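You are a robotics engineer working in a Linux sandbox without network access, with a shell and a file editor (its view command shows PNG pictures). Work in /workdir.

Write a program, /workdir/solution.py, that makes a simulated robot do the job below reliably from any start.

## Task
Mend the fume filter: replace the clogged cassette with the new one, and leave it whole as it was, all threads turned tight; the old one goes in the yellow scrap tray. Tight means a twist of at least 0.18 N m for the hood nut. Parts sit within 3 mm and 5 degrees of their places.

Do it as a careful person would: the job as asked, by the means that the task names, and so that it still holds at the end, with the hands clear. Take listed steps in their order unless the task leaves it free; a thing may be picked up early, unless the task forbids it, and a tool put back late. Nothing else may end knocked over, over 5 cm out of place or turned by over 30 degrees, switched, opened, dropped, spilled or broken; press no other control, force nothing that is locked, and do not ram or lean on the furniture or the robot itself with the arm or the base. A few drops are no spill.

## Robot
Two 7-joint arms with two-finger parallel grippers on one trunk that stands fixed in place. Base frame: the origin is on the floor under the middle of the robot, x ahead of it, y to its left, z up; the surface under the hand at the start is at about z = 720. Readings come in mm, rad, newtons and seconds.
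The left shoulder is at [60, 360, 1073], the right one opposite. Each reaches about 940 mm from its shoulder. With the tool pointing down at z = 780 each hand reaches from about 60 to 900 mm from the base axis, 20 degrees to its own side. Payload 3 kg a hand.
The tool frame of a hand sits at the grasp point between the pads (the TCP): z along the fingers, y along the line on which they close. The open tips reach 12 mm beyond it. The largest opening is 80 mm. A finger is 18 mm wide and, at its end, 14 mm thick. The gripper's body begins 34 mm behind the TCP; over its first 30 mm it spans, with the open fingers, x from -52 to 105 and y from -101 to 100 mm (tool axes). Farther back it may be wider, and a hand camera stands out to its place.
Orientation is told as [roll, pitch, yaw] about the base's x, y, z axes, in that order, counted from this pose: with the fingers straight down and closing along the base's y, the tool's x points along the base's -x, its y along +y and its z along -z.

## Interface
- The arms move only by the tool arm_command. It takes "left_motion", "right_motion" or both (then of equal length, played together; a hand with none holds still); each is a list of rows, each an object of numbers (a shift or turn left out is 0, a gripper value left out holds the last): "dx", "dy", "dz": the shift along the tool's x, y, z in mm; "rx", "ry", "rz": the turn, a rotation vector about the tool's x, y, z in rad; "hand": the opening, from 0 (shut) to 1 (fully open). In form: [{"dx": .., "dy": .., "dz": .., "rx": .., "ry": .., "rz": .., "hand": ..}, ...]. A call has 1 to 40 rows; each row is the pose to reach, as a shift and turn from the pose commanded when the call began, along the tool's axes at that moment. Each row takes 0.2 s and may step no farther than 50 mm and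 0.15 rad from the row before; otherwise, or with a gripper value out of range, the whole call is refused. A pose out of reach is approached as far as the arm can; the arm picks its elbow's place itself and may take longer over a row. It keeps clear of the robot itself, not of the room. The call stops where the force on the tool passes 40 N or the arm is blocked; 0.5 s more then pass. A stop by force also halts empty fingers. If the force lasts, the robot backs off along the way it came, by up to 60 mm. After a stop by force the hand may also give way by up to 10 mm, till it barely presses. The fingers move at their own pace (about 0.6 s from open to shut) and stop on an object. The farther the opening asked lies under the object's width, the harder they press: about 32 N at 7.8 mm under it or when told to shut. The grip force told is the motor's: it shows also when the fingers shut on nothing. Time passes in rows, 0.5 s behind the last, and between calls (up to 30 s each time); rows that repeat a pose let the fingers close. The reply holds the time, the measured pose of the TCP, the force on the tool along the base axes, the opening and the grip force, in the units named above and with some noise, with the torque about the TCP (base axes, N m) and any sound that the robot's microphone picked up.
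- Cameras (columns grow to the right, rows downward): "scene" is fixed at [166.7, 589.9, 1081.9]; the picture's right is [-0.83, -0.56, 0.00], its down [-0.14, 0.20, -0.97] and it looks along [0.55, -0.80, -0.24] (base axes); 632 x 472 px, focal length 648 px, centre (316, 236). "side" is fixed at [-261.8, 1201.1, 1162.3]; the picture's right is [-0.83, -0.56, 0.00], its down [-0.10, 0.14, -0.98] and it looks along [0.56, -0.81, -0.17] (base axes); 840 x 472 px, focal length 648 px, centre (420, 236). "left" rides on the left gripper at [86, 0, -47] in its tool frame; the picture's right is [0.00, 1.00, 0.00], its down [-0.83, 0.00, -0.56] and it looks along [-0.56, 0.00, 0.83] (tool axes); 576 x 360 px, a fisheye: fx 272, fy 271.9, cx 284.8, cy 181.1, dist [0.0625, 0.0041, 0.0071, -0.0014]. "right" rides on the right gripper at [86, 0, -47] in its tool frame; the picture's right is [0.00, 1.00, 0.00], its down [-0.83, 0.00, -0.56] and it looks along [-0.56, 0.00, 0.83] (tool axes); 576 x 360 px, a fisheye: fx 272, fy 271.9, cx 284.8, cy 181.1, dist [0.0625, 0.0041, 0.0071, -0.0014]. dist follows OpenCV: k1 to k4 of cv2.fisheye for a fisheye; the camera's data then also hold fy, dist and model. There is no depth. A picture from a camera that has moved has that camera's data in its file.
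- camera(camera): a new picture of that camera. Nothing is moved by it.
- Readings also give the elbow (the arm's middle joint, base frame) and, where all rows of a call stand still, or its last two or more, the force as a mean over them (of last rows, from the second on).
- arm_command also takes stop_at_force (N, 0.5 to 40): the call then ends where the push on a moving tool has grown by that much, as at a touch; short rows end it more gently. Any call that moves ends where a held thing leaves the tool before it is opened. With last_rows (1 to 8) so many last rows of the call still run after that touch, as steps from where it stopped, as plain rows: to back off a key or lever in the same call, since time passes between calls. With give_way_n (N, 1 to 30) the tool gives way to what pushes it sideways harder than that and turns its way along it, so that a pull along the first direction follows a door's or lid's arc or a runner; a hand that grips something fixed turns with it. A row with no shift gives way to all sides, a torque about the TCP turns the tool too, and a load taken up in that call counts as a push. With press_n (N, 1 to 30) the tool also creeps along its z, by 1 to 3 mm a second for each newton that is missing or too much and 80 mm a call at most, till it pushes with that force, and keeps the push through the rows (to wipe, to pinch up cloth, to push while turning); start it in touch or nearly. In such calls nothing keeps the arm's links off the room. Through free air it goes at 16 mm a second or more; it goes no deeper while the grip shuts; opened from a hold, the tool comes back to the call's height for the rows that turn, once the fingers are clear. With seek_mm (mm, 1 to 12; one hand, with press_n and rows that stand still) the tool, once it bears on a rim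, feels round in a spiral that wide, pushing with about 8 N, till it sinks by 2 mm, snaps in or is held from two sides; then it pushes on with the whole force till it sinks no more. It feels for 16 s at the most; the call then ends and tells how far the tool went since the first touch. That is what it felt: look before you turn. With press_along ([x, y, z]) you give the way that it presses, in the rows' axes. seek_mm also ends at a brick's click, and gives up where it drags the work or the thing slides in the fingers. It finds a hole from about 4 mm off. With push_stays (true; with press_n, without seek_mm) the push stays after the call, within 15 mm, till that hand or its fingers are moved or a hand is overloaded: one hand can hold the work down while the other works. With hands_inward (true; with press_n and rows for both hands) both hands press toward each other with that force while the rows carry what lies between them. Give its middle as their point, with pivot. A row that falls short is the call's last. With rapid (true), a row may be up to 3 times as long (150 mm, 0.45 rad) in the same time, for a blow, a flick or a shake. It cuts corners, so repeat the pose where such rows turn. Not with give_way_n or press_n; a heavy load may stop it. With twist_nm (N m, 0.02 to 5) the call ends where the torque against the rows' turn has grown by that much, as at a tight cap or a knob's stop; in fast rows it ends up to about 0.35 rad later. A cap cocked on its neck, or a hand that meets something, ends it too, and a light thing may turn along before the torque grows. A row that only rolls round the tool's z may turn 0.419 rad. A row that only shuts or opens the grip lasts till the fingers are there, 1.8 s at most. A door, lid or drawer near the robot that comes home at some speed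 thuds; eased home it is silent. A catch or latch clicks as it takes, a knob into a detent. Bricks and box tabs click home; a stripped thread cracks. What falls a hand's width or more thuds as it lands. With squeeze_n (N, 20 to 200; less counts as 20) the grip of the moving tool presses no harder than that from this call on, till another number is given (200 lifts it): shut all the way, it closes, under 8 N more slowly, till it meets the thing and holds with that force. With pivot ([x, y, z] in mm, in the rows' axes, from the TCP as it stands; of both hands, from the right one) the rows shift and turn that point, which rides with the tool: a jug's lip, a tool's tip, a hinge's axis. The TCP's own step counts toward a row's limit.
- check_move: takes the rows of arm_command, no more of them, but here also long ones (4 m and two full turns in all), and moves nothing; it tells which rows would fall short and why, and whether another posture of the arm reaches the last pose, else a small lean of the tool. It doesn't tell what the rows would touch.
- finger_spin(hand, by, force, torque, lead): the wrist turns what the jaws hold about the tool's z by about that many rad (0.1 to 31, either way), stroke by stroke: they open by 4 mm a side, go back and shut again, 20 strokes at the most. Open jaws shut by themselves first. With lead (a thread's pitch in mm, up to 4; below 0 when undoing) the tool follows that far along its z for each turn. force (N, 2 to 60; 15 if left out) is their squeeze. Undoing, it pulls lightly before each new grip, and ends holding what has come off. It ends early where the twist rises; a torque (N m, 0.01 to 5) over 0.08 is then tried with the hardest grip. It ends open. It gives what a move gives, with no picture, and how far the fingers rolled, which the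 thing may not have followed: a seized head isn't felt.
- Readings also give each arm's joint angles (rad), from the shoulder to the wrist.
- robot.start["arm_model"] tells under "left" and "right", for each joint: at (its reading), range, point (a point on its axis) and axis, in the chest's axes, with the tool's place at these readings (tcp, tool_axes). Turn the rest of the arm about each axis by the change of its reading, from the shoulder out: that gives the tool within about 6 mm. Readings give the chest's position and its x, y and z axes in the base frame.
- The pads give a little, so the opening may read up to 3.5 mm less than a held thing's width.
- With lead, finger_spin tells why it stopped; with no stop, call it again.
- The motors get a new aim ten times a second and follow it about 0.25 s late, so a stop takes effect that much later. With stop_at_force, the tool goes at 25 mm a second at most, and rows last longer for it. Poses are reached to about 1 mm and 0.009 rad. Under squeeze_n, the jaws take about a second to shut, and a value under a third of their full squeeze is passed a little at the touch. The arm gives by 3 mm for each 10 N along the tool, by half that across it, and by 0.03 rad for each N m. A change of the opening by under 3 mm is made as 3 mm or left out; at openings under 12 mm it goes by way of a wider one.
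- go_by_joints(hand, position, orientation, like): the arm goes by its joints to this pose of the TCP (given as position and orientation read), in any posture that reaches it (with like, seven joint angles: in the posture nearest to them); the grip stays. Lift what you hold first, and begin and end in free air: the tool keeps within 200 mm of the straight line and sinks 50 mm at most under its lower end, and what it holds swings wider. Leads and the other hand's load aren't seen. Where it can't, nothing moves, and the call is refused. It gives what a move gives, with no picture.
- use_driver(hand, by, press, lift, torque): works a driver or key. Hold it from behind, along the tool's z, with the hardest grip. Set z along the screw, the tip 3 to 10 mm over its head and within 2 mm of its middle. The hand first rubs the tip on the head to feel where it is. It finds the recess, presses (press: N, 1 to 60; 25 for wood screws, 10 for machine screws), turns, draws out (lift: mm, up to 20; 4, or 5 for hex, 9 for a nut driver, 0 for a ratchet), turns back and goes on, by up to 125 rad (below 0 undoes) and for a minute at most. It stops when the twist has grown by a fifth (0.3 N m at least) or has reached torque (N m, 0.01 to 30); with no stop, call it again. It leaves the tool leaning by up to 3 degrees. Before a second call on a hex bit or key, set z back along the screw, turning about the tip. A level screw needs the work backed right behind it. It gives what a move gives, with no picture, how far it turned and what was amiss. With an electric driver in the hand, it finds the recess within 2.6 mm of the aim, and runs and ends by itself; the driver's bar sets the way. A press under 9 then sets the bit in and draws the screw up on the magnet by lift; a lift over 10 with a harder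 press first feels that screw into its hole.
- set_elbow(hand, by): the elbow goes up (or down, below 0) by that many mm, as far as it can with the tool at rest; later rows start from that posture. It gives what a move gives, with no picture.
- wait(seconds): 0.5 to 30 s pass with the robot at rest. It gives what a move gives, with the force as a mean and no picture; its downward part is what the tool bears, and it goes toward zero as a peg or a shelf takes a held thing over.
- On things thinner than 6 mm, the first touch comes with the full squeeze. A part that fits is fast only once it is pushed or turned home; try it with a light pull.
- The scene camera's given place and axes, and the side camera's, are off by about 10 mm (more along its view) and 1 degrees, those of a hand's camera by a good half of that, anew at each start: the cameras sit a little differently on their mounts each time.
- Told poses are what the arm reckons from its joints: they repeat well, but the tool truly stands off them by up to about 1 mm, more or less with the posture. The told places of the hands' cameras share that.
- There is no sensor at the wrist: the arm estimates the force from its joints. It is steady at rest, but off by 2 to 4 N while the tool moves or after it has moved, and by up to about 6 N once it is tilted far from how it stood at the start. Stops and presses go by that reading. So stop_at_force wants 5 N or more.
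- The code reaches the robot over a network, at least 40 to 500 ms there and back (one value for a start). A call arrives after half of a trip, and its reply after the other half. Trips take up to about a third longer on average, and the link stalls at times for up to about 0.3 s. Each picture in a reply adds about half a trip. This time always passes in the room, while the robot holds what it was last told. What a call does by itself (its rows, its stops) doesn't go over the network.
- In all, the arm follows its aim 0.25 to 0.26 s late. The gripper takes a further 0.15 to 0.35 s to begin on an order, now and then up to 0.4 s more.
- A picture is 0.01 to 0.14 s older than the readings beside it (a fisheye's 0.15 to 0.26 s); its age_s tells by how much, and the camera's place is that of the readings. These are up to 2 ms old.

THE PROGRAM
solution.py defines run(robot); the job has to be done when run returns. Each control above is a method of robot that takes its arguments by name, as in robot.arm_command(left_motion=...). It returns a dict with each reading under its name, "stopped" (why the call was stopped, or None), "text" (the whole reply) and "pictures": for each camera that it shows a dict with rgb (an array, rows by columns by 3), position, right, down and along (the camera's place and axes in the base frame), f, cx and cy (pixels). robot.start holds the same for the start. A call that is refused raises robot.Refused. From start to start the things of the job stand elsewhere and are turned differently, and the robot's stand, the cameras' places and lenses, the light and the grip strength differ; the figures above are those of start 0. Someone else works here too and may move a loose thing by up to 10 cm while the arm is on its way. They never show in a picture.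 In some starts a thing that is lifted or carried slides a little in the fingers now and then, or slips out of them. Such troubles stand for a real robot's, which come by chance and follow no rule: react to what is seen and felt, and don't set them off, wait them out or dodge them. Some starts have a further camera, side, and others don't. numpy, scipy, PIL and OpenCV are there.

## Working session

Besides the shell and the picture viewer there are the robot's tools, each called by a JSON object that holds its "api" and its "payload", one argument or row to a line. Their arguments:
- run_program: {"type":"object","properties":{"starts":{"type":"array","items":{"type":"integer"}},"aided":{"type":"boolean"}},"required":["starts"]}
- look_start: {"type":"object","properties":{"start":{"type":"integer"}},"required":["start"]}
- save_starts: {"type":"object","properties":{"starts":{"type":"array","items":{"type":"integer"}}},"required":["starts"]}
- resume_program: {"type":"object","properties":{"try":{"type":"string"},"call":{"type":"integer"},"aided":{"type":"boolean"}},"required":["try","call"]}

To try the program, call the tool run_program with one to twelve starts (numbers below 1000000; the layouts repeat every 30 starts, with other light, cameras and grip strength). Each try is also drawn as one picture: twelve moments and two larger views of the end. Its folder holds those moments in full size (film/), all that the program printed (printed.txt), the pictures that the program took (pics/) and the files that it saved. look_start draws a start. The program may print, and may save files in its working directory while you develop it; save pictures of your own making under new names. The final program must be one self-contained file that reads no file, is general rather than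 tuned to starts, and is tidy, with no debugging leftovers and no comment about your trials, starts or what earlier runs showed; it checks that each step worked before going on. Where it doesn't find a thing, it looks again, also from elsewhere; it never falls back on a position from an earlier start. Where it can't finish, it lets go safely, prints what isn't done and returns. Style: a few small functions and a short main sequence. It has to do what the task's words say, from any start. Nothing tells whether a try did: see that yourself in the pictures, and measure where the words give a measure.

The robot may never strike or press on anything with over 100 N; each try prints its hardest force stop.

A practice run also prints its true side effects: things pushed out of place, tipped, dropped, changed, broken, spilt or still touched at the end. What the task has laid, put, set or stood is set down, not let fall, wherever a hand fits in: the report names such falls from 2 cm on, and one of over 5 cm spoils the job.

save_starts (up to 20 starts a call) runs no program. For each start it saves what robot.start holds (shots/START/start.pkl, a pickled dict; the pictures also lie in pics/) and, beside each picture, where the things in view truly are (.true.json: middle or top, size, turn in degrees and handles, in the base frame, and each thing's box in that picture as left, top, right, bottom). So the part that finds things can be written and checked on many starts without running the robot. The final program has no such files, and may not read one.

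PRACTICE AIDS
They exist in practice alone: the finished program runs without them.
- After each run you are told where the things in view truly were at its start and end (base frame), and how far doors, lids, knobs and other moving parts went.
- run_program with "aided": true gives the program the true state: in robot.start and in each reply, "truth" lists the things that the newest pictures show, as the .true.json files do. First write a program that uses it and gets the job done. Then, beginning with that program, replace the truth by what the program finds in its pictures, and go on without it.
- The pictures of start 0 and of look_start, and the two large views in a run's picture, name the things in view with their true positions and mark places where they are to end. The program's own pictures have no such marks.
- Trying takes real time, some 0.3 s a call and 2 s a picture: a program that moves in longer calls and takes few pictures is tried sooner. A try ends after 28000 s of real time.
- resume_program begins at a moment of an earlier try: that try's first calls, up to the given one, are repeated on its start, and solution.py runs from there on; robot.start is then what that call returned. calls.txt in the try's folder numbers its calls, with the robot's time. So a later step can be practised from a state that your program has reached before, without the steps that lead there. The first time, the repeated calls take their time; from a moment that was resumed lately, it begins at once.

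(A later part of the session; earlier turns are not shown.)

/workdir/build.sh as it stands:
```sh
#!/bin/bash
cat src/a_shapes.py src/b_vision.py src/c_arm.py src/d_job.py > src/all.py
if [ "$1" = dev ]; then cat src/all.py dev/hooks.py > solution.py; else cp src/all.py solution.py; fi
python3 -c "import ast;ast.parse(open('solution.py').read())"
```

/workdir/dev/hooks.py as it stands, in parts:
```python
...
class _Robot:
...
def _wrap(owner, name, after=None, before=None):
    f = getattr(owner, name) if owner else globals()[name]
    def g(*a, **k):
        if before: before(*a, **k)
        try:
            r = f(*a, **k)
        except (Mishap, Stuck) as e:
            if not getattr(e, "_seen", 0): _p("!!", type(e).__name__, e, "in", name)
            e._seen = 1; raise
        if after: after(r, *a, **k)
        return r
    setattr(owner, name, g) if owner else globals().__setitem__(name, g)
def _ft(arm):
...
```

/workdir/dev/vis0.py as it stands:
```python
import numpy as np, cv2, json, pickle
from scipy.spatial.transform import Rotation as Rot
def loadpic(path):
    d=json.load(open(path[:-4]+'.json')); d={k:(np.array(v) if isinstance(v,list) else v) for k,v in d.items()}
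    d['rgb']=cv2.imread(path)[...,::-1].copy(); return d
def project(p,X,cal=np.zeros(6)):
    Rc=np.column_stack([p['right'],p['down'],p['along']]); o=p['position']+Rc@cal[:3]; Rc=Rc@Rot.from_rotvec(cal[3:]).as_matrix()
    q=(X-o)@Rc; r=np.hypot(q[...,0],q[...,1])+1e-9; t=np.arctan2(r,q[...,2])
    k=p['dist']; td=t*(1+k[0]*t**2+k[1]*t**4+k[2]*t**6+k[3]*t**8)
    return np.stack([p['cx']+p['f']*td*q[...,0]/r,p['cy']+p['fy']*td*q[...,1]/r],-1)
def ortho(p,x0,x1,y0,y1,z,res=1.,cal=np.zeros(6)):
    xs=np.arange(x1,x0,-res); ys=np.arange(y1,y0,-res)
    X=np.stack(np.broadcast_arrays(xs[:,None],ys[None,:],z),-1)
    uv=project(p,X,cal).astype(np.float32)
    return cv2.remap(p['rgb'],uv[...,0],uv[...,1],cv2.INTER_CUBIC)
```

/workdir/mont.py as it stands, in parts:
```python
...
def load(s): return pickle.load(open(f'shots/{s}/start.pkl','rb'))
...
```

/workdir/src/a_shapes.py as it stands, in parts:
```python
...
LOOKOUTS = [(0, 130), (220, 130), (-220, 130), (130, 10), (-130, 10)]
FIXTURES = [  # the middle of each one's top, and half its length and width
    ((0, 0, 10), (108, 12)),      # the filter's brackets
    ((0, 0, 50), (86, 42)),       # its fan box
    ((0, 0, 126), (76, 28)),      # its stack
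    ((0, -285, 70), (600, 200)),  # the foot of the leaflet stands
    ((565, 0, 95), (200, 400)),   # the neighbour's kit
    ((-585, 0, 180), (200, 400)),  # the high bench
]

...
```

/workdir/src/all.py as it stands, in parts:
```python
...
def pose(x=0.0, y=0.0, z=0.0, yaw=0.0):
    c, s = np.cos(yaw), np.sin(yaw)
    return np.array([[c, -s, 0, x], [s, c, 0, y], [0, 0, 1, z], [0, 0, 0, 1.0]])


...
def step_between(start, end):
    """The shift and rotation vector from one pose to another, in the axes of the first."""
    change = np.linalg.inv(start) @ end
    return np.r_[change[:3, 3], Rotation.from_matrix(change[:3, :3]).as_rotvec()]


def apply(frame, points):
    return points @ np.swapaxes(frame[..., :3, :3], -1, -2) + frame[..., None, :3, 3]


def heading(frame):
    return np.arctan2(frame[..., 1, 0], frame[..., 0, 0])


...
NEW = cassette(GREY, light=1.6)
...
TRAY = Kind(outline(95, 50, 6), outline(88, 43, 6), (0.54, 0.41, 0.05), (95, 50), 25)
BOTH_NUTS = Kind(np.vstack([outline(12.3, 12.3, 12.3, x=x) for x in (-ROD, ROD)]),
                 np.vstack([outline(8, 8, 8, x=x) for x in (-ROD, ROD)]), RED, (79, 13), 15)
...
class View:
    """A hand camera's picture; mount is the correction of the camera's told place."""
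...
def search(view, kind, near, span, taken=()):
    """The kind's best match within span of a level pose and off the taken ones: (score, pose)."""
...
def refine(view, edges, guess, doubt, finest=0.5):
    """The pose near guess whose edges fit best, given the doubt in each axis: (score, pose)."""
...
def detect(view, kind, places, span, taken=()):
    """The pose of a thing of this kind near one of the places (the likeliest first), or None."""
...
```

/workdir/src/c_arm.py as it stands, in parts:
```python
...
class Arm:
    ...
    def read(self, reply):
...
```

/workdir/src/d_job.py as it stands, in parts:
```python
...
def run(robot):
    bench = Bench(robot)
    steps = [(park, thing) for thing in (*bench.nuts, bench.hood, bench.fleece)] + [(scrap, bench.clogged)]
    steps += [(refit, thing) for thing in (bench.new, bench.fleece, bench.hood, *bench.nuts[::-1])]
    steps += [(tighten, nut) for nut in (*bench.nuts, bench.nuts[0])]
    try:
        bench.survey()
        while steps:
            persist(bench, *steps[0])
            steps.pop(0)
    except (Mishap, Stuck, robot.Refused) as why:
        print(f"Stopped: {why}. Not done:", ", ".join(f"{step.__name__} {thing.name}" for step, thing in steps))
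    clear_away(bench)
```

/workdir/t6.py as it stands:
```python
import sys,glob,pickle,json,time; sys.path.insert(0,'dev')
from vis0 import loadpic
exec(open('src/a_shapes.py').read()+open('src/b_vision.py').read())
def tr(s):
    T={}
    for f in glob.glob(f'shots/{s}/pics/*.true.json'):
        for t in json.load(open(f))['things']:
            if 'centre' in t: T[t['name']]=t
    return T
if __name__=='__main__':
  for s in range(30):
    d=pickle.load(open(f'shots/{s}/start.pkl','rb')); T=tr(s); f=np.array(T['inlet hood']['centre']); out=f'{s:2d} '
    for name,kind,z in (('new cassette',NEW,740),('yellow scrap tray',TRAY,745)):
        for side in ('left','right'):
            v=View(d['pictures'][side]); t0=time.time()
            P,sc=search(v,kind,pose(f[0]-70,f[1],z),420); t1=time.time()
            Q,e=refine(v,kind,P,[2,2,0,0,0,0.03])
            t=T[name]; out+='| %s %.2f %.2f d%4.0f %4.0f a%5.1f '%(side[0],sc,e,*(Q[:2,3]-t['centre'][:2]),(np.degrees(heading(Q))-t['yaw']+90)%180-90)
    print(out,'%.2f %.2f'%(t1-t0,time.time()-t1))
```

```bash
cd /workdir; python3 - <<'E'
def sub(path, old, new):
    s=open(path).read(); assert s.count(old)==1,(path,old,s.count(old)); open(path,'w').write(s.replace(old,new))
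A='src/a_shapes.py'
s=open(A).read(); i=s.index('FIXTURES = ['); j=s.index(']\n\n',i)
open(A,'w').write(s[:i]+'''FIXTURES = [  # the middle of each one's top, and half its length and width
    ((0, 0, 10), (108, 12)),       # the filter's brackets
    ((0, 0, 50), (86, 42)),        # its fan box
    ((0, 0, 126), (76, 28)),       # its stack
    ((0, -310, 70), (600, 200)),   # the foot of the leaflet stands
    ((620, 0, 95), (200, 400)),    # the kit on the next mat
    ((-590, 0, 180), (200, 400)),  # the high bench
'''+s[j:])
E
./build.sh dev; time python3 t10.py
```

```text
0 Nl Nr inr flr clr nel+12 flr inr Nr Nl
1 Nl Nr inl flr clr(10,-0) nel flr inl Nr Nl
2 Nl Nr inl flr(10,6) clr nel flr(6,10) inr Nr Nl
3 Nl Nl inl fll cll* clr nel(3,10) fll inl Nl Nl
4 Nl Nl inr fll clr nel fll inr Nr Nl
5 Nl Nl inl fll cll nel(3,10) fll inl Nl Nl
6 Nl Nl inl fll cll nel(8,10) fll inl Nl Nl
7 Nr Nr inl fll clr nel fll inl Nr Nr
8 Nl Nr inl fll clr(5,10)+20 nel(-9,10) fll inl Nr Nl
9 Nl Nl inl fll cll nel fll inl Nl Nl
10 Nl Nr inl flr clr nel flr inl Nr Nl
11 Nl Nl inl fll cll* clr nel fll inl Nl Nl
12 Nl Nl inl fll cll* clr nel fll inl Nl Nl
13 Nl Nr inl flr clr nel(8,10)+12 flr inl Nr Nl
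14 Nl Nl inl fll cll nel fll inl Nl Nl
15 Nl Nr inl flr clr nel flr inl Nr Nl
16 Nl Nl inr fll cll nel fll inr Nl Nl
17 Nl Nl inl fll cll* clr(10,1) nel(5,10) fll inl Nl Nl
18 Nl Nr inl flr clr nel flr inl Nr Nl
19 Nl Nl inl fll cll* clr nel fll inl Nl Nl
20 Nl Nr inr flr clr(10,7)+12 nel(10,1)+20 flr inr Nr Nl
21 Nl Nl(1,7) inl fll cll(10,8)+12 nel fll inl Nl(10,1) Nl
22 Nl Nl inl fll(10,8) cll nel fll(8,10) inl Nl Nl
23 Nl Nl inl fll cll nel fll inl Nl Nl
24 Nl Nr inl fll clr(5,10)+20 nel fll inl Nr Nl
25 Nl Nl inl fll cll* clr nel+12 fll inl Nl Nl
26 Nl Nl(1,8) inl fll cll* clr+12 nel fll inl Nl(8,1) Nl
27 Nl Nl inr fll clr nel fll inr Nl Nl
28 Nl Nr inl fll clr(5,10)+20 nel fll inl Nr Nl
29 Nl Nl inl fll cll nel(8,10) fll inl Nl Nl
real	1m18.414s
user	1m17.362s
sys	0m1.236s
```

View /workdir/v/a.png

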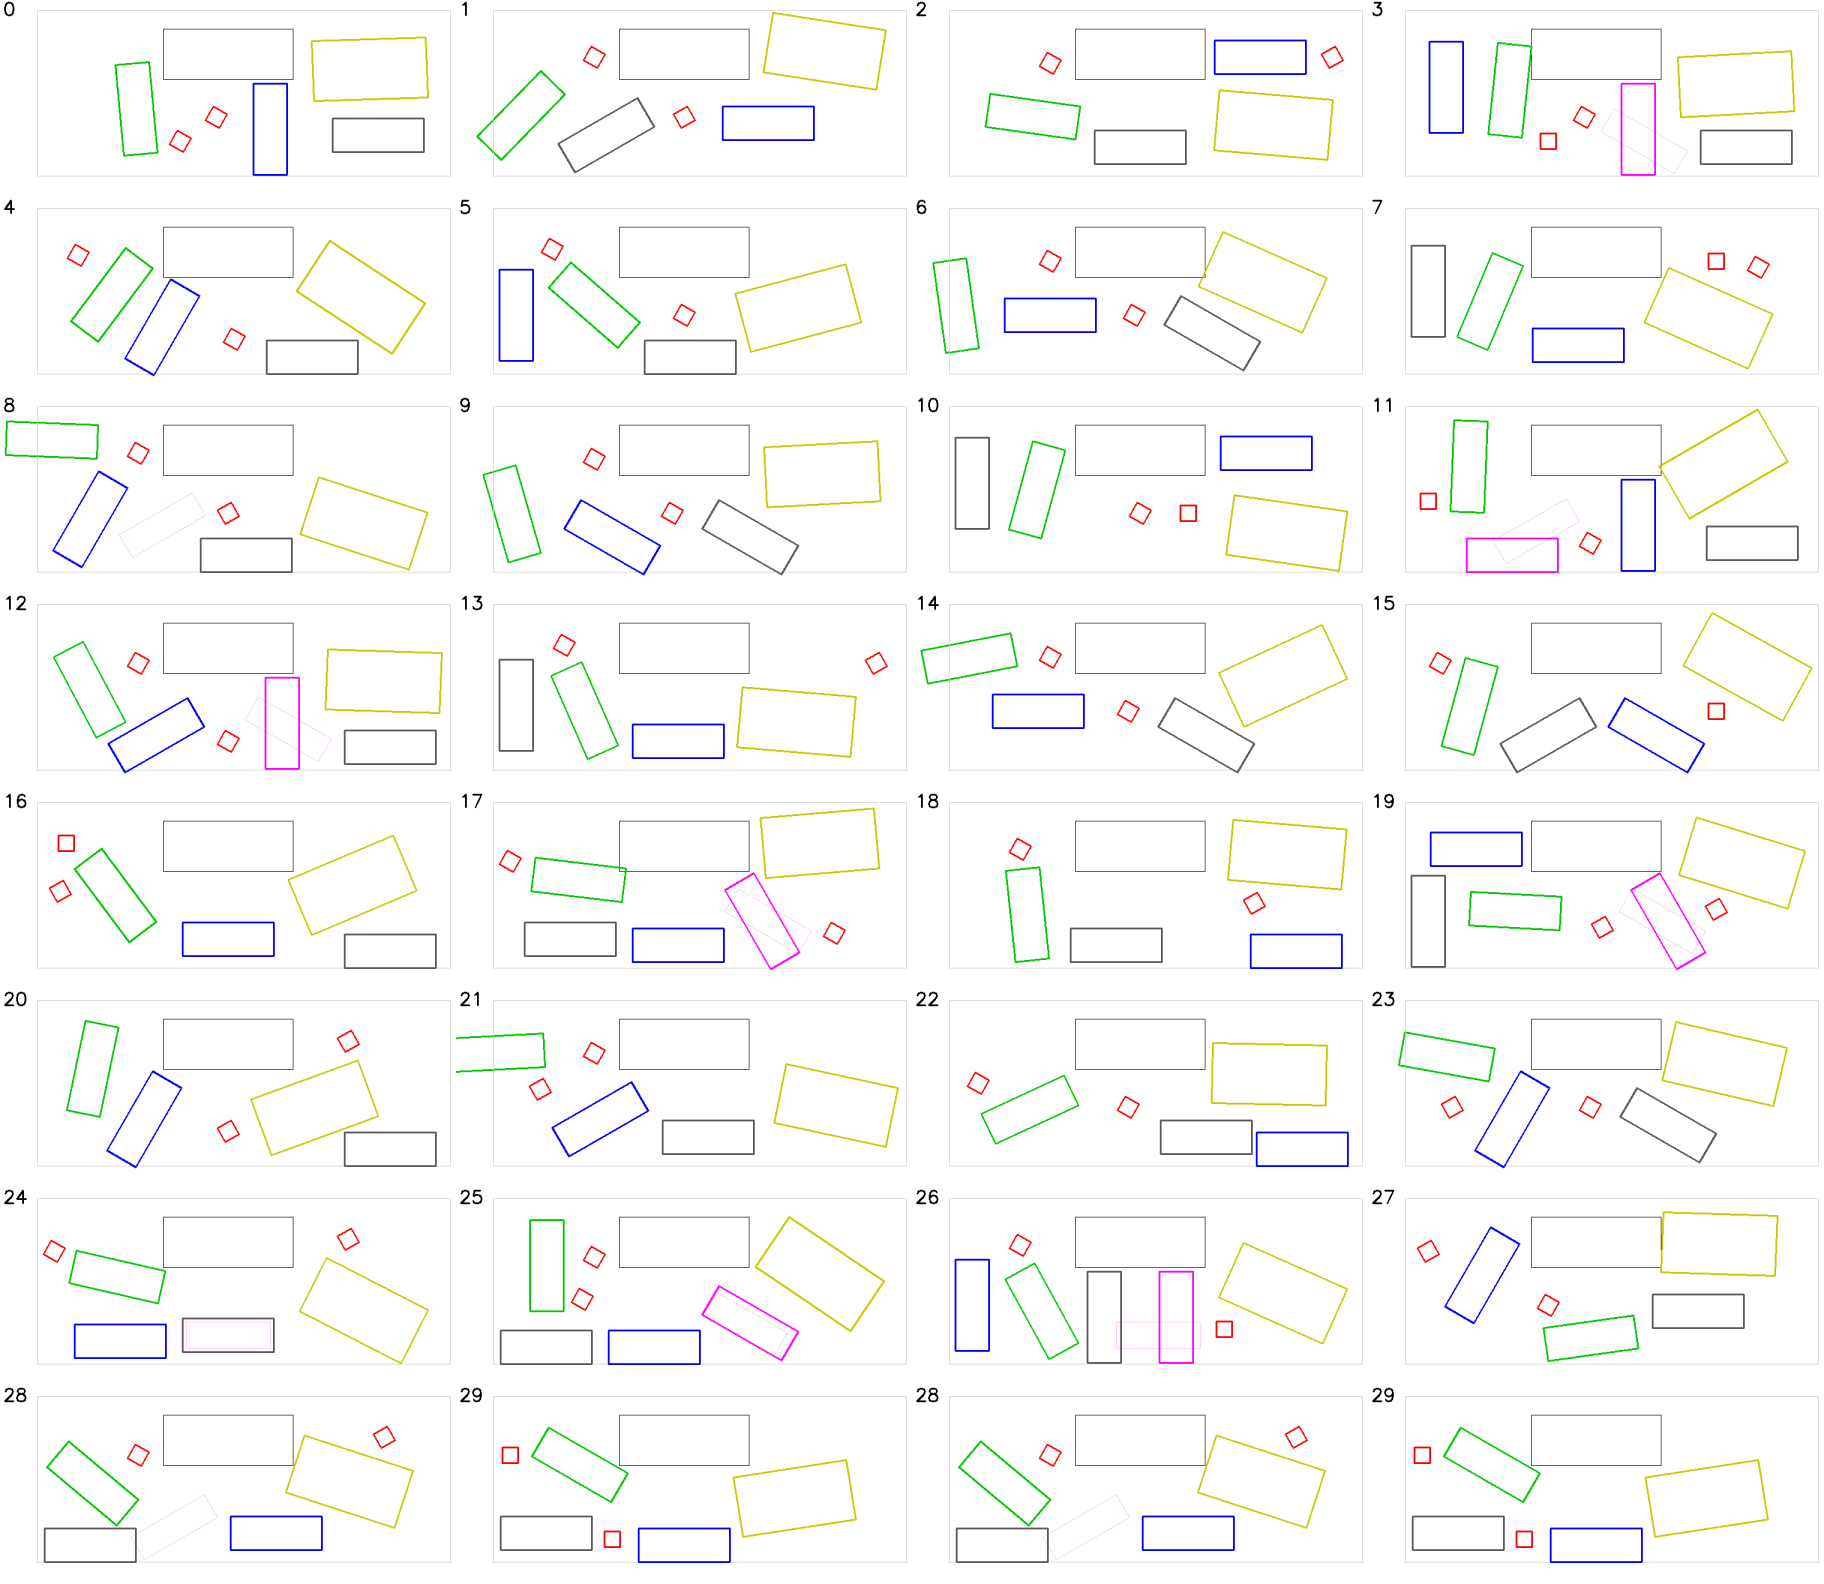

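```bash
cd /workdir; python3 - <<'E'
def sub(path, old, new):
    s=open(path).read(); assert s.count(old)==1,(path,old,s.count(old)); open(path,'w').write(s.replace(old,new))
D='src/d_job.py'
sub(D,'''        print(f"Stopped: {why}. Not done:", ", ".join(f"{step.__name__} {thing.name}" for step, thing in steps))
''','''        undone = (f"{step.__name__} the {thing.name}" for step, thing in steps)
        print(f"Stopped: {why}. Not done: {', '.join(undone)}.")
''')
sub('dev/hooks.py','''    setattr(owner, name, g)''','''    g.__name__ = name
    setattr(owner, name, g)''')
E
./build.sh dev; cat > t13.py <<'E'
import pickle
from t6 import tr
exec(open('src/all.py').read())
for s in range(0,30,3):
    d=pickle.load(open(f'shots/{s}/start.pkl','rb')); T=tr(s); out=f'{s:2d}'
    for name,kind,z,side in (('new cassette',NEW,740,'left'),('yellow scrap tray',TRAY,745,'right'),('inlet hood',BOTH_NUTS,853,'right')):
        P=detect(View(d['pictures'][side]),kind,[pose(700,0,z,np.pi/2)],450); t=T[name]
        out+=' | none' if P is None else ' | %5.1f %5.1f a%5.1f'%(*(P[:2,3]-t['centre'][:2]),(np.degrees(heading(P))-t['yaw']+90)%180-90)
    print(out)
E
python3 t13.py
```

```text
 0 |  -1.0  -4.2 a  0.4 |  -5.4  -2.9 a -1.3 | -10.9  -9.3 a -1.9
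 3 |   1.4  -6.9 a -0.2 |   5.2  -2.8 a  0.2 |   2.9  -6.5 a  0.2
 6 |   1.9   1.1 a  0.2 |  -1.2  -0.6 a -0.8 |  -4.1 -11.9 a -2.1
 9 |  -1.0  -4.0 a -0.4 |  -4.1  -1.1 a  0.2 |  -7.1 -13.6 a -1.4
12 |  -6.0  -0.1 a -0.1 |   8.2 -11.2 a  0.3 |  -3.6 -21.3 a -1.0
15 |  -0.7  -2.5 a -0.5 |   3.4  -0.2 a  0.1 |   3.2  -8.0 a -0.2
18 |  -3.4   0.1 a -0.5 |  -2.3   2.5 a -0.5 |   2.4   3.3 a -0.9
21 | none |  -7.7  -0.3 a  0.3 | -18.5 -23.0 a -2.5
24 |   5.9  -1.7 a -0.7 |   8.6  -3.6 a  0.2 |  -5.3 -17.6 a -3.1
27 |   0.3   3.5 a  0.0 |   0.4 -13.3 a  0.1 |  -1.7  -7.0 a  0.5
```

{"api": "run_program", "payload": {
  "starts": [56,50,41],
  "aided": true
}}

```text
start 56: the program ran to its end; ended at 1320 s after 352 calls; force stops 0; side effects: none; picture: runs/017_start56/film.png
truly, at the start (base frame, mm): carbon cassette middle [825.0, 170.0, 780.0], turned -90.0 degrees; new cassette middle [710.0, 334.0, 730.0], turned -151.0 degrees; fleece cassette middle [825.0, 170.0, 820.0], turned -90.0 degrees; inlet hood middle [825.0, 170.0, 847.0], turned -90.0 degrees; hood nut middle [825.0, 236.0, 845.0], turned -90.0 degrees; hood nut middle [825.0, 104.0, 845.0], turned -90.0 degrees; clogged cassette middle [825.0, 170.0, 800.0], turned -90.0 degrees; yellow scrap tray top [740.0, -68.0, 724.0], turned -114.0 degrees
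truly, at the end (base frame, mm): carbon cassette middle [825.0, 170.0, 780.0], turned -90.0 degrees; new cassette middle [824.0, 170.0, 800.0], turned -90.0 degrees; fleece cassette middle [825.0, 170.0, 820.0], turned -90.0 degrees; inlet hood middle [825.0, 169.0, 847.0], turned -90.0 degrees; hood nut middle [825.0, 236.0, 845.0], turned -134.0 degrees; hood nut middle [825.0, 104.0, 845.0], turned -114.0 degrees; clogged cassette middle [740.0, -68.0, 734.0], turned 66.0 degrees; yellow scrap tray top [740.0, -68.0, 724.0], turned -114.0 degrees; vacuum former sheet frame middle [755.0, -530.0, 1023.0], slid to 190.0 (shut 0.0, open 190.0)
truly, parts that move: vacuum former sheet frame slides from 0 (shut) to 190 (open) mm: 190 at the start, 190 to 190 on the way, 190 at the end
Trying again: the fingers missed the hood nut.

start 50: the program ran to its end; ended at 1359 s after 336 calls; force stops 0; side effects: none; picture: runs/017_start50/film.png
truly, at the start (base frame, mm): carbon cassette middle [775.0, -30.0, 780.0], turned -90.0 degrees; new cassette middle [734.0, 196.0, 730.0], turned 168.0 degrees; fleece cassette middle [775.0, -30.0, 820.0], turned -90.0 degrees; inlet hood middle [775.0, -30.0, 847.0], turned -90.0 degrees; hood nut middle [775.0, 36.0, 845.0], turned -90.0 degrees; hood nut middle [775.0, -96.0, 845.0], turned -90.0 degrees; clogged cassette middle [775.0, -30.0, 800.0], turned -90.0 degrees; yellow scrap tray top [669.0, -174.0, 724.0], turned -70.0 degrees; whale rib middle [675.0, 394.0, 770.0], turned -90.0 degrees; whale rib middle [674.0, 358.0, 750.0], turned -90.0 degrees; vacuum former sheet frame middle [705.0, -730.0, 1023.0], slid to 190.0 (shut 0.0, open 190.0)
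truly, at the end (base frame, mm): carbon cassette middle [775.0, -30.0, 780.0], turned -90.0 degrees; new cassette middle [775.0, -29.0, 800.0], turned 90.0 degrees; fleece cassette middle [775.0, -30.0, 820.0], turned -90.0 degrees; inlet hood middle [775.0, -30.0, 847.0], turned -90.0 degrees; hood nut middle [775.0, 36.0, 845.0], turned -138.0 degrees; hood nut middle [775.0, -96.0, 845.0], turned -116.0 degrees; clogged cassette middle [670.0, -174.0, 734.0], turned -70.0 degrees; yellow scrap tray top [669.0, -174.0, 724.0], turned -70.0 degrees; whale rib middle [675.0, 394.0, 770.0], turned -90.0 degrees
truly, parts that move: vacuum former sheet frame slides from 0 (shut) to 190 (open) mm: 190 at the start, 190 to 190 on the way, 190 at the end
Trying again: something is in the way at the fleece cassette.

start 41: the program ran to its end; ended at 1413 s after 377 calls; force stops 0; side effects: none; picture: runs/017_start41/film.png
truly, at the start (base frame, mm): carbon cassette middle [775.0, 70.0, 780.0], turned -90.0 degrees; new cassette middle [748.0, 282.0, 730.0], turned -2.0 degrees; fleece cassette middle [775.0, 70.0, 820.0], turned -90.0 degrees; inlet hood middle [775.0, 70.0, 847.0], turned -90.0 degrees; hood nut middle [775.0, 136.0, 845.0], turned -90.0 degrees; hood nut middle [775.0, 4.0, 845.0], turned -90.0 degrees; clogged cassette middle [775.0, 70.0, 800.0], turned -90.0 degrees; yellow scrap tray top [752.0, -142.0, 724.0], turned -60.0 degrees; whale rib middle [674.0, 458.0, 750.0], turned -90.0 degrees; whale rib middle [675.0, 494.0, 770.0], turned -90.0 degrees; whale rib middle [675.0, 530.0, 757.0], turned -90.0 degrees; rib comb middle [675.0, 530.0, 729.0], turned -90.0 degrees; whale rib middle [675.0, 566.0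, 743.0], turned -90.0 degrees
truly, at the end (base frame, mm): carbon cassette middle [776.0, 70.0, 780.0], turned -90.0 degrees; new cassette middle [775.0, 70.0, 800.0], turned -90.0 degrees; fleece cassette middle [776.0, 70.0, 820.0], turned -90.0 degrees; inlet hood middle [776.0, 70.0, 847.0], turned -90.0 degrees; hood nut middle [775.0, 136.0, 845.0], turned -136.0 degrees; hood nut middle [775.0, 4.0, 845.0], turned -115.0 degrees; clogged cassette middle [752.0, -142.0, 734.0], turned -60.0 degrees; yellow scrap tray top [752.0, -142.0, 724.0], turned -60.0 degrees; vacuum former sheet frame middle [705.0, -630.0, 1023.0], slid to 190.0 (shut 0.0, open 190.0)
truly, parts that move: vacuum former sheet frame slides from 0 (shut) to 190 (open) mm: 190 at the start, 190 to 190 on the way, 190 at the end
Trying again: the fingers missed the clogged cassette.
```

```bash
cd /workdir; for s in 56 50 41; do echo "#### $s"; cut -c1-190 runs/017_start$s/log.txt | grep -v "search z" | grep -B7 -A8 "!!"; cut -c1-170 runs/017_start$s/log.txt | sed -n '/===== tighten/,$p' | grep -E "spin|refine|seated"; done
```

```text
#### 56
 815.7 #242   lower False off [0.5 0.0 2.7] F[-2.1 1.8 3.2] M[0.02 -0.23 0.15] w 35.1 est-true [0.4 -0.1 -0.3] dyaw 0.1 tilt 0
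 819.7 #246    refine 0.61 [-1.1 0.1 -0.1 0.3 1.1 -0.1]
 819.7 #246   seated est-true [-0.1 -0.1 0.0] dyaw 0.3 tilt 0 [(-30, 727), (-89, 727)]
 819.7 #246 ===== refit hood nut
 819.7 #246 carry left grip [0.0 0.0 0.0][0.0 0.0 -150.0] goal [825.3 102.9 853.0][0.0 0.0 90.3] ease 0.6 start_thread
 830.2 #251   locate hood nut [680.9 25.9 735.0][0.0 0.0 90.1] est-true [-0.1 -1.1 0.5] dyaw -0.9 tilt 0
 834.9 #254   lower False off [-0.0 0.2 0.1] F[-1.4 0.8 0.6] M[-0.06 -0.16 0.07] w 49.1 
 836.5 #255 !! Mishap the fingers missed the hood nut in take
 836.5 #255 --- recover hood nut
 841.2 #259   locate hood nut [651.7 81.5 735.0][0.0 0.0 90.1] est-true [-0.3 -1.5 0.5] dyaw -0.9 tilt 0
 841.2 #259 carry left grip [0.0 0.0 0.0][0.0 0.0 -150.0] goal [825.3 102.9 853.0][0.0 0.0 90.3] ease 0.6 start_thread
 850.8 #264   locate hood nut [652.2 81.8 735.0][0.0 0.0 90.1] est-true [0.2 -1.2 0.5] dyaw -0.9 tilt 0
 855.4 #267   lower False off [0.4 -0.1 -0.5] F[-0.9 -1.3 -0.5] M[0.05 -0.27 -0.05] w 49.1 
 861.0 #269   taken F[-1.6 -0.5 0.2] M[0.10 -0.07 -0.08] w 25.0 est-true [0.8 -1.9 0.4] dyaw -0.8 tilt 0
 865.4 #273    refine 0.63 [-0.5 -0.6 -0.2 -0.0 -0.0 0.0]
 866.7 #274   hold_over slide 0.8 hold [-0.0 -0.0 0.0][0.0 0.0 150.0] est-true [0.8 -1.5 0.3] dyaw -0.2 tilt 2
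1013.8 #308   spin 31 rolled 19.897 7  [824.2 236.5 851.3][0.4 0.6 149.2] [(90, 848), (156, 851)] 
1082.8 #311   spin 31 rolled 15.917 7 the twist at the wrist rose to the torqu [825.2 235.7 851.3][0.1 -0.7 -114.8] [(-114, 845), (156, 851)] 
1104.6 #316   spin 0.6 rolled 0.017 2 the twist at the wrist rose to the torqu [824.5 235.9 853.1][-0.6 0.5 3.0] [(-135, 845), (156, 851)] 
1107.2 #319    refine 0.74 [-0.2 0.1 0.6 0.0 0.0 0.0]
1107.2 #319   seated est-true [-0.4 -1.1 0.5] dyaw 45.3 tilt 0 [(-135, 845), (156, 851)]
1178.4 #324   spin 31 rolled 18.85 7  [826.0 103.4 851.4][0.0 0.8 149.5] [(-134, 845), (149, 848)] 
1255.5 #327   spin 31 rolled 16.93 8 the twist at the wrist rose to the torqu [825.2 103.5 852.4][0.6 -1.4 -41.7] [(-134, 845), (-102, 845)] 
1272.0 #332   spin 0.6 rolled 0.0 2 the twist at the wrist rose to the torqu [825.5 103.0 854.4][0.5 -1.1 -54.3] [(-134, 845), (-114, 845)] 
1274.7 #335    refine 0.73 [-0.1 0.5 0.2 0.0 0.0 0.0]
1274.7 #335   seated est-true [0.3 -1.1 0.5] dyaw 24.3 tilt 0 [(-134, 845), (-114, 845)]
1292.9 #340   spin 31 rolled 0.017 2 the twist at the wrist rose to the torqu [825.3 234.7 853.4][-0.1 0.1 -63.4] [(-134, 845), (-114, 845)] 
1309.5 #345   spin 0.6 rolled 0.017 2 the twist at the wrist rose to the torqu [825.3 233.5 853.2][0.0 0.2 -85.4] [(-134, 845), (-114, 845)] 
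1312.2 #348    refine 0.74 [0.1 -0.2 0.4 0.0 0.0 0.0]
1312.2 #348   seated est-true [-0.4 -1.1 0.5] dyaw 44.3 tilt 0 [(-134, 845), (-114, 845)]
#### 50
 720.1 #181 ===== refit fleece cassette
 720.1 #181 carry right grip [-4.0 0.0 -1.0][0.0 0.0 0.0] goal [775.5 -28.6 830.0][0.0 0.0 90.2] ease 10.0 put_on_rods
 726.0 #183   go short [380.0 350.0 1100.0][0.0 0.0 0.0] [381.4 352.6 1098.1][-0.2 0.0 0.1]
 737.4 #188   locate fleece cassette [650.8 112.7 740.0][0.0 0.0 -29.8] est-true [0.8 0.7 0.0] dyaw 0.2 tilt 0
 743.1 #191   lower True off [1.3 0.5 13.2] F[0.8 0.8 2.0] M[-0.08 0.07 -0.02] w 80.0 
 744.2 #192   lower True off [0.7 0.8 13.1] F[-0.9 -0.3 0.6] M[0.02 -0.04 -0.01] w 80.0 
 745.4 #193   lower True off [0.9 0.3 13.2] F[1.0 0.4 -0.6] M[-0.07 0.22 -0.08] w 80.0 
 745.4 #193 !! Mishap something is in the way at the fleece cassette in straddle
 745.4 #193 --- recover fleece cassette
 749.3 #197   locate fleece cassette [678.2 189.5 740.0][0.0 0.0 -26.1] est-true [0.2 0.5 0.0] dyaw -0.1 tilt 0
 749.3 #197 carry left grip [20.0 -0.0 -1.0][0.0 0.0 180.0] goal [774.8 -28.6 830.0][0.0 0.0 90.2] ease 2.9 put_on_rods
 755.0 #198   go short [380.0 -350.0 1100.0][0.0 0.0 0.0] [380.1 -348.4 1103.2][-0.1 0.2 -0.1]
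 769.6 #204   locate fleece cassette [677.9 190.0 740.0][0.0 0.0 -26.3] est-true [-0.1 1.0 0.0] dyaw -0.3 tilt 0
 775.6 #207   lower False off [0.1 0.7 -0.4] F[1.0 0.8 -0.3] M[-0.02 0.16 0.23] w 80.0 
 781.5 #209   taken F[1.6 1.9 -1.5] M[-0.06 0.20 0.08] w 55.4 est-true [-0.0 0.8 0.3] dyaw -0.2 tilt 0
 788.0 #213    refine 0.59 [-1.7 -0.1 -0.1 -0.0 0.4 0.2]
1020.0 #290   spin 31 rolled 18.5 7  [774.9 36.0 852.2][-0.3 0.1 139.3] [(170, 848), (155, 851)] 
1099.0 #292   spin 31 rolled 17.383 8 the twist at the wrist rose to the torqu [775.3 36.7 851.0][0.1 0.1 -115.1] [(-115, 845), (155, 851)] 
1119.6 #297   spin 0.6 rolled 0.332 2 the twist at the wrist rose to the torqu [775.4 37.6 854.5][0.1 0.3 -109.4] [(-139, 845), (155, 851)] 
1122.3 #300    refine 0.75 [0.2 -0.2 0.3 0.0 0.0 0.0]
1122.3 #300   seated est-true [-0.4 1.4 0.5] dyaw 49.2 tilt 0 [(-139, 845), (155, 851)]
1205.7 #307   spin 31 rolled 20.595 7  [775.1 -96.1 850.6][-0.6 0.1 -100.2] [(-137, 845), (50, 848)] 
1278.1 #310   spin 31 rolled 15.359 7 the twist at the wrist rose to the torqu [774.9 -95.8 851.1][0.1 -0.2 74.6] [(-137, 845), (-105, 845)] 
1298.9 #315   spin 0.6 rolled 0.017 2 the twist at the wrist rose to the torqu [776.4 -96.5 853.6][-0.1 0.1 153.9] [(-137, 845), (-116, 845)] 
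1301.6 #318    refine 0.72 [-0.2 -0.0 0.5 0.0 0.0 -0.0]
1301.6 #318   seated est-true [0.7 1.4 0.5] dyaw 26.2 tilt 0 [(-137, 845), (-116, 845)]
1329.7 #324   spin 31 rolled 0.279 2 the twist at the wrist rose to the torqu [774.7 37.6 853.9][-0.0 0.3 -77.1] [(-137, 845), (-116, 845)] 
1348.8 #329   spin 0.6 rolled 0.332 2 the twist at the wrist rose to the torqu [775.7 38.0 853.8][-0.0 -0.1 -109.6] [(-138, 845), (-116, 845)] 
1351.5 #332    refine 0.74 [0.2 0.0 -0.1 0.0 0.0 0.0]
1351.5 #332   seated est-true [-0.4 1.4 0.5] dyaw 48.2 tilt 0 [(-138, 845), (-116, 845)]
#### 41
 636.0 #151    refine 0.67 [0.0 0.7 0.5 -0.0 -0.3 -0.0]
 637.4 #152   hold_over slide 0.9 hold [4.0 -0.0 1.0][0.0 0.0 -180.0] est-true [-0.1 -0.4 -0.2] dyaw -0.0 tilt 0
 640.4 #153   lower True off [-0.4 -0.4 9.7] F[-1.9 0.0 -0.2] M[-0.24 -0.36 0.06] w 55.4 est-true [0.4 -0.5 -0.3] dyaw -0.0 tilt 0
 644.1 #157   locate clogged cassette [601.8 209.8 740.0][0.0 0.0 90.4] est-true [1.8 -0.2 0.0] dyaw 0.4 tilt 0
 644.1 #157 carry right grip [-4.0 0.0 -1.0][0.0 0.0 0.0] goal [752.3 -141.4 744.0][0.0 0.0 119.9] ease 10.0 put_in_tray
 662.5 #164   locate clogged cassette [601.1 210.4 740.0][0.0 0.0 90.2] est-true [1.1 0.4 0.0] dyaw 0.2 tilt 0
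 668.4 #167   lower False off [-0.5 0.4 -0.4] F[-3.0 -0.3 0.3] M[0.03 -0.26 0.11] w 80.1 
 670.0 #168 !! Mishap the fingers missed the clogged cassette in take
 670.0 #168 --- recover clogged cassette
 674.6 #172   locate clogged cassette [606.7 298.9 740.0][0.0 0.0 90.1] est-true [1.7 0.9 0.0] dyaw 0.1 tilt 0
 680.4 #175   locate scrap tray [752.7 -141.3 745.0][0.0 0.0 120.1] est-true [0.7 0.7 0.5] dyaw 0.1 tilt 0
 680.4 #175 carry left grip [4.0 -0.0 -1.0][0.0 0.0 180.0] goal [600.8 209.9 740.0][0.0 0.0 90.1] ease 10.0 set_down
 695.8 #181   locate clogged cassette [606.4 298.3 740.0][0.0 0.0 90.4] est-true [1.4 0.3 0.0] dyaw 0.4 tilt 0
 701.7 #184   lower False off [-0.4 -0.1 -0.4] F[-0.8 -0.5 -0.1] M[-0.22 -0.15 0.12] w 80.1 
 707.6 #186   taken F[-1.8 -0.4 -0.5] M[-0.08 -0.08 -0.01] w 55.4 est-true [0.3 -0.2 0.1] dyaw 0.2 tilt 0
 715.5 #190    refine 0.67 [-0.3 0.7 0.0 -0.0 -0.0 0.0]
1090.5 #333   spin 31 rolled 19.024 7  [775.8 135.7 852.0][-0.1 -0.4 139.3] [(141, 848), (157, 851)] 
1169.7 #336   spin 31 rolled 16.842 8 the twist at the wrist rose to the torqu [775.5 135.9 852.0][0.3 0.4 -52.7] [(-113, 845), (157, 851)] 
1189.2 #341   spin 0.6 rolled 0.332 2 the twist at the wrist rose to the torqu [775.5 135.1 853.7][-0.2 0.2 -77.6] [(-137, 845), (157, 851)] 
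1191.9 #344    refine 0.75 [0.2 0.0 0.1 0.0 0.0 -0.0]
1191.9 #344   seated est-true [0.9 0.1 0.5] dyaw 47.1 tilt 0 [(-137, 845), (157, 851)]
1264.4 #349   spin 31 rolled 19.024 7  [778.2 1.0 851.3][-0.8 0.4 138.6] [(-137, 845), (138, 848)] 
1343.8 #352   spin 31 rolled 16.389 8 the twist at the wrist rose to the torqu [774.7 4.5 850.8][-0.1 -0.4 -41.7] [(-134, 845), (-102, 845)] 
1361.7 #357   spin 0.6 rolled 0.017 2 the twist at the wrist rose to the torqu [775.5 3.8 854.3][-0.1 -0.0 -55.0] [(-134, 845), (-115, 845)] 
1364.5 #360    refine 0.72 [0.2 0.1 -0.3 0.0 0.0 -0.0]
1364.5 #360   seated est-true [1.1 0.1 0.5] dyaw 25.1 tilt 0 [(-134, 845), (-115, 845)]
1383.8 #365   spin 31 rolled 0.035 2 the twist at the wrist rose to the torqu [775.5 135.3 854.0][0.1 -0.3 -74.0] [(-134, 845), (-115, 845)] 
1402.6 #370   spin 0.6 rolled 0.367 2 the twist at the wrist rose to the torqu [775.5 136.2 853.8][0.0 0.2 -107.8] [(-136, 845), (-115, 845)] 
1405.3 #373    refine 0.75 [0.2 0.1 0.2 0.0 0.0 -0.0]
1405.3 #373   seated est-true [0.9 0.1 0.5] dyaw 46.1 tilt 0 [(-136, 845), (-115, 845)]
```

```bash
cd /workdir; ls runs/017_start50/pics | head -8; ls runs/017_start50/pics | wc -l; cat t11.py; grep -h -B1 hold_over runs/01[4-7]*/log.txt | grep refine | awk '{print $4}' | sort -n | uniq -c | head -40 | tr '\n' ';'
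```

```text
000_left.json
000_left.png
000_right.json
000_right.png
000_scene.json
000_scene.png
000_side.json
000_side.png
108
import sys; sys.path.insert(0,'dev')
from vis0 import loadpic
exec(open('src/all.py').read())
mount=np.array([1.79,-2.72,5.68,*np.radians([-0.23,0.30,-0.11])])
def hand_of(p):
    # tool pose from the told camera
    C=View(p).camera; T=np.eye(4); T[:3,:3]=np.column_stack([[0,1,0],[-0.829,0,-0.559],[-0.559,0,0.829]]); T[:3,3]=[86,0,-47]
    return C@np.linalg.inv(T)@np.diag([-1,1,-1,1.])
ims=[]
for n,kind,hold in ((121,HOOD,pose(0,0,-15)),(142,FLEECE,pose(4,0,1)),(101,NUT,pose())):
    p=loadpic(f'runs/013_start3/pics/{n:03d}_left.png'); v=View(p,mount); H=hand_of(p)
    im=cv2.resize(p['rgb'][...,::-1],None,fx=3,fy=3,interpolation=cv2.INTER_CUBIC)
    for q in v.project(apply(H@hold,kind.edges[:,:3])): cv2.circle(im,tuple(np.round(q*3+1).astype(int)),2,(0,255,0),-1)
    ims.append(im[150:1000,500:1220])
cv2.imwrite('v/a.png',np.hstack(ims))
      1 0.39;      1 0.40;      1 0.45;      2 0.46;      1 0.48;      1 0.50;      1 0.51;      2 0.53;      2 0.55;      3 0.56;      2 0.57;      7 0.58;      4 0.59;      5 0.60;      3 0.61;      7 0.62;      5 0.63;      5 0.64;      6 0.65;      4 0.66;      8 0.67;      3 0.68;      4 0.69;      5 0.70;      2 0.71;      2 0.72;      1 0.76;      1 0.77;
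```

```bash
cd /workdir; ls runs/017_start50/pics | grep png | tr '\n' ' '; cat > t14.py <<'E'
import sys,re,glob,os; sys.path.insert(0,'dev')
from vis0 import loadpic
exec(open('src/all.py').read())
def hand_of(p):
    C=View(p).camera; T=np.eye(4); T[:3,:3]=np.column_stack([[0,1,0],[-0.829,0,-0.559],[-0.559,0,0.829]]); T[:3,3]=[86,0,-47]
    return C@np.linalg.inv(T)@np.diag([-1,1,-1,1.])
def holds(run):
    L=open(run+'/log.txt').read().splitlines(); mounts=[np.array([float(x) for x in re.search(r'\[(.*?)\]',l).group(1).split()])/[1,1,1,57.3,57.3,57.3] for l in L if ' mount ' in l]
    name=None
    for i,l in enumerate(L):
        if '=====' in l: name=l.split('=====')[1].split(None,1)[1]
        if ' carry ' in l: side=l.split()[3]
        if 'hold_over' in l:
            n=int(re.search(r'#(\d+)',L[i-1]).group(1)); v=[[float(x) for x in g.split()] for g in re.findall(r'\[(.*?)\]',l)[:2]]
            yield name,side,mounts[side=='left'],n,pose(*v[0],np.radians(v[1][2]))
if __name__=='__main__':
  for run in sorted(glob.glob('runs/017*')):
    for name,side,mount,n,hold in holds(run):
        if 'cassette' not in name: continue
        f=[g for g in (f'{run}/pics/{m:03d}_{side}.png' for m in (n,n-1,n+1)) if os.path.exists(g)]
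        if not f: print('no pic',n); continue
        p=loadpic(f[0]); v=View(p,mount); H=hand_of(p); kind=NEW
        seen=(apply(hold,kind.edges[:,:3])[:,0]<0); turn=pose(yaw=heading(hold))
        edges=np.hstack([apply(turn,kind.edges[seen,i:i+3]) for i in (0,3)])
        out=[]
        for dx in (0,-15,15,-30,30,-50,50):
            sc,F=refine(v,edges,H@pose(dx)@hold@turn.T,[6,.5,4,0,.08,.003],.25); out.append('%.2f(%3.0f)'%(sc,step_between(H@hold@turn.T,F)[0]))
        print(run[-2:],name[:6],*out)
E
python3 t14.py
```

```text
000_left.png 000_right.png 000_scene.png 000_side.png 002_right.png 008_right.png 011_right.png 015_right.png 018_right.png 022_right.png 026_right.png 028_right.png 034_left.png 037_left.png 041_left.png 044_left.png 048_left.png 052_left.png 054_left.png 059_left.png 075_left.png 082_left.png 089_right.png 105_right.png 111_right.png 117_right.png 126_right.png 133_right.png 139_right.png 149_right.png 155_right.png 159_right.png 164_right.png 174_right.png 180_right.png 182_right.png 190_left.png 199_left.png 207_left.png 214_right.png 223_right.png 231_left.png 240_left.png 248_left.png 255_right.png 264_right.png 271_right.png 276_right.png 285_right.png 299_left.png 308_left.png 333_left.png 353_right.png 368_left.png 41 fleece 0.40( -4) 0.40( -4) 0.25( 11) 0.42( -4) 0.28( 29) 0.30(-12) 0.34( 56)
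no pic 151
no pic 190
no pic 212
no pic 236
no pic 259
50 fleece 0.48( -5) 0.48( -5) 0.24( 21) 0.31(-21) 0.23( 22) 0.31(-21) 0.27( 59)
50 clogge 0.62( -9) 0.62( -9) 0.62( -9) 0.62( -9) 0.30( 45) 0.62( -9) 0.31( 50)
no pic 174
no pic 213
no pic 124
56 clogge 0.29( -8) 0.29( -7) 0.29( -0) 0.28(-11) 0.33( 12) 0.26(-12) 0.23( 40)
no pic 172
no pic 196
no pic 218
```

```bash
cd /workdir; python3 - <<'E'
s=open('t14.py').read()
s=s.replace("""        f=[g for g in (f'{run}/pics/{m:03d}_{side}.png' for m in (n,n-1,n+1)) if os.path.exists(g)]
        if not f: print('no pic',n); continue
        p=loadpic(f[0]);""","""        p=loadpic(pic_of(run,n));""")
s=s.replace("def holds(run):","""def pic_of(run,n):
    cams=[int(l.split()[0]) for l in open(run+'/calls.txt') if 'camera' in l]
    return sorted(f for f in glob.glob(run+'/pics/*.png') if '/000_' not in f)[cams.index(n)]
def holds(run):""")
open('t14.py','w').write(s)
E
grep -c camera runs/017_start50/calls.txt; python3 t14.py
```

```text
50
41 fleece 0.62( -1) 0.62( -1) 0.62( -1) 0.62( -1) 0.62( -1) 0.62( -1) 0.27( 48)
41 clogge 0.67( -1) 0.67( -1) 0.67( -1) 0.67( -1) 0.43( 15) 0.67( -1) 0.44( 29)
41 clogge 0.67( -1) 0.67( -1) 0.67( -1) 0.67( -1) 0.40( 22) 0.67( -1) 0.42( 29)
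41 clogge 0.65( -1) 0.65( -1) 0.65( -1) 0.65( -1) 0.66( -1) 0.65( -1) 0.33( 53)
41 new ca 0.65( -2) 0.65( -2) 0.49( 21) 0.65( -2) 0.50( 21) 0.65( -2) 0.49( 21)
41 fleece 0.61( -1) 0.61( -1) 0.61( -1) 0.61( -1) 0.61( -1) 0.61( -1) 0.28( 48)
50 fleece 0.61( -1) 0.61( -1) 0.61( -1) 0.61( -1) 0.61( -1) 0.61( -1) 0.30( 48)
50 clogge 0.67( -1) 0.67( -1) 0.67( -1) 0.67( -1) 0.67( -1) 0.35(-25) 0.32( 33)
50 new ca 0.60( -1) 0.60( -1) 0.60( -1) 0.39(-24) 0.40( 22) 0.38(-26) 0.36( 34)
50 fleece 0.59( -1) 0.59( -1) 0.58( -1) 0.40(-26) 0.59( -1) 0.39(-26) 0.25( 44)
56 fleece 0.62( -1) 0.62( -1) 0.62( -1) 0.62( -1) 0.62( -1) 0.62( -1) 0.21( 56)
56 clogge 0.68( -1) 0.68( -1) 0.68( -1) 0.68( -1) 0.38( 28) 0.68( -1) 0.37( 43)
56 clogge 0.67(  1) 0.67(  1) 0.67(  1) 0.67(  1) 0.37( 31) 0.67(  1) 0.31( 53)
56 new ca 0.68( -1) 0.68( -1) 0.68( -1) 0.68( -1) 0.50( 21) 0.68( -1) 0.46( 28)
56 fleece 0.64( -0) 0.64( -0) 0.64( -0) 0.64( -0) 0.64( -0) 0.64( -0) 0.30( 50)
```

```bash
cd /workdir; python3 - <<'E'
import glob,re,collections
S=collections.defaultdict(list); C=collections.defaultdict(list)
for f in sorted(glob.glob('runs/01[5-7]*/log.txt')):
    L=open(f).read().splitlines()
    for i,l in enumerate(L):
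        if '=====' in l: name=l.split('=====')[1].split(None,1)[1]
        if 'hold_over' in l and 'refine' in L[i-1]: S[name].append(float(L[i-1].split()[3]))
        if 'seated' in l and 'refine' in L[i-1]: C[name].append(float(L[i-1].split()[3]))
for D in (S,C):
    for k,v in D.items(): print(k,len(v),sorted(v)[:8],max(v))
E
```

```text
hood nut 36 [0.55, 0.56, 0.57, 0.57, 0.58, 0.58, 0.58, 0.58] 0.77
inlet hood 16 [0.39, 0.4, 0.45, 0.46, 0.46, 0.48, 0.5, 0.51] 0.64
fleece cassette 16 [0.59, 0.59, 0.59, 0.6, 0.61, 0.61, 0.61, 0.62] 0.66
clogged cassette 13 [0.65, 0.67, 0.67, 0.67, 0.67, 0.67, 0.67, 0.67] 0.72
new cassette 8 [0.6, 0.6, 0.62, 0.63, 0.65, 0.65, 0.66, 0.68] 0.68
new cassette 8 [0.68, 0.68, 0.69, 0.71, 0.72, 0.72, 0.73, 0.73] 0.73
fleece cassette 8 [0.54, 0.56, 0.57, 0.57, 0.57, 0.58, 0.6, 0.6] 0.6
inlet hood 8 [0.59, 0.59, 0.61, 0.62, 0.63, 0.63, 0.64, 0.65] 0.65
hood nut 15 [0.71, 0.72, 0.72, 0.73, 0.73, 0.73, 0.74, 0.74] 0.75
```

```bash
cd /workdir; grep -n "locate new cassette\|locate clogged" runs/017_start{50,56}/log.txt | cut -c1-120; python3 - <<'E'
import glob,cv2,numpy as np,re
from t14 import pic_of
ims=[]
for run in ('runs/017_start50','runs/017_start56','runs/017_start41'):
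    L=open(run+'/log.txt').read().splitlines()
    for key in ('locate new cassette','locate clogged'):
        ns=[int(re.search(r'#(\d+)',l).group(1)) for l in L if key in l]
        n=ns[-1] if 'new' in key else ns[0]
        ims.append(cv2.resize(cv2.imread(pic_of(run,n))[:,130:450],None,fx=2,fy=2,interpolation=cv2.INTER_CUBIC))
cv2.imwrite('v/a.png',np.vstack([np.hstack(ims[0::2]),np.hstack(ims[1::2])]))
E
```

```text
runs/017_start50/log.txt:7:  69.3 #44   locate new cassette [733.2 198.2 740.0][0.0 0.0 168.5] est-true [-0.8 2.2 0.0] d
runs/017_start50/log.txt:63: 639.4 #141   locate clogged cassette [775.5 -28.5 810.0][0.0 0.0 90.1] est-true [0.5 1.5 0.
runs/017_start50/log.txt:69: 668.0 #156   locate clogged cassette [670.6 -172.7 744.0][0.0 0.0 110.0] est-true [0.6 1.3 
runs/017_start50/log.txt:74: 688.5 #165   locate new cassette [733.5 197.7 740.0][0.0 0.0 168.5] est-true [-0.5 1.7 0.0]
runs/017_start56/log.txt:8:  64.9 #44   locate new cassette [709.4 332.4 740.0][0.0 0.0 29.3] est-true [-0.6 -1.6 0.0] d
runs/017_start56/log.txt:62: 602.4 #141   locate clogged cassette [824.8 168.7 810.0][0.0 0.0 90.2] est-true [-0.2 -1.3 
runs/017_start56/log.txt:68: 631.4 #156   locate clogged cassette [699.7 107.4 740.0][0.0 0.0 -179.3] est-true [0.7 -0.6
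runs/017_start56/log.txt:70: 648.6 #163   locate clogged cassette [698.6 107.8 740.0][0.0 0.0 -179.4] est-true [-0.4 -0.
runs/017_start56/log.txt:76: 676.9 #178   locate clogged cassette [739.4 -68.6 744.0][0.0 0.0 -113.4] est-true [-0.6 -0.
runs/017_start56/log.txt:80: 698.9 #187   locate new cassette [709.9 333.0 740.0][0.0 0.0 29.3] est-true [-0.1 -1.0 0.0]
```

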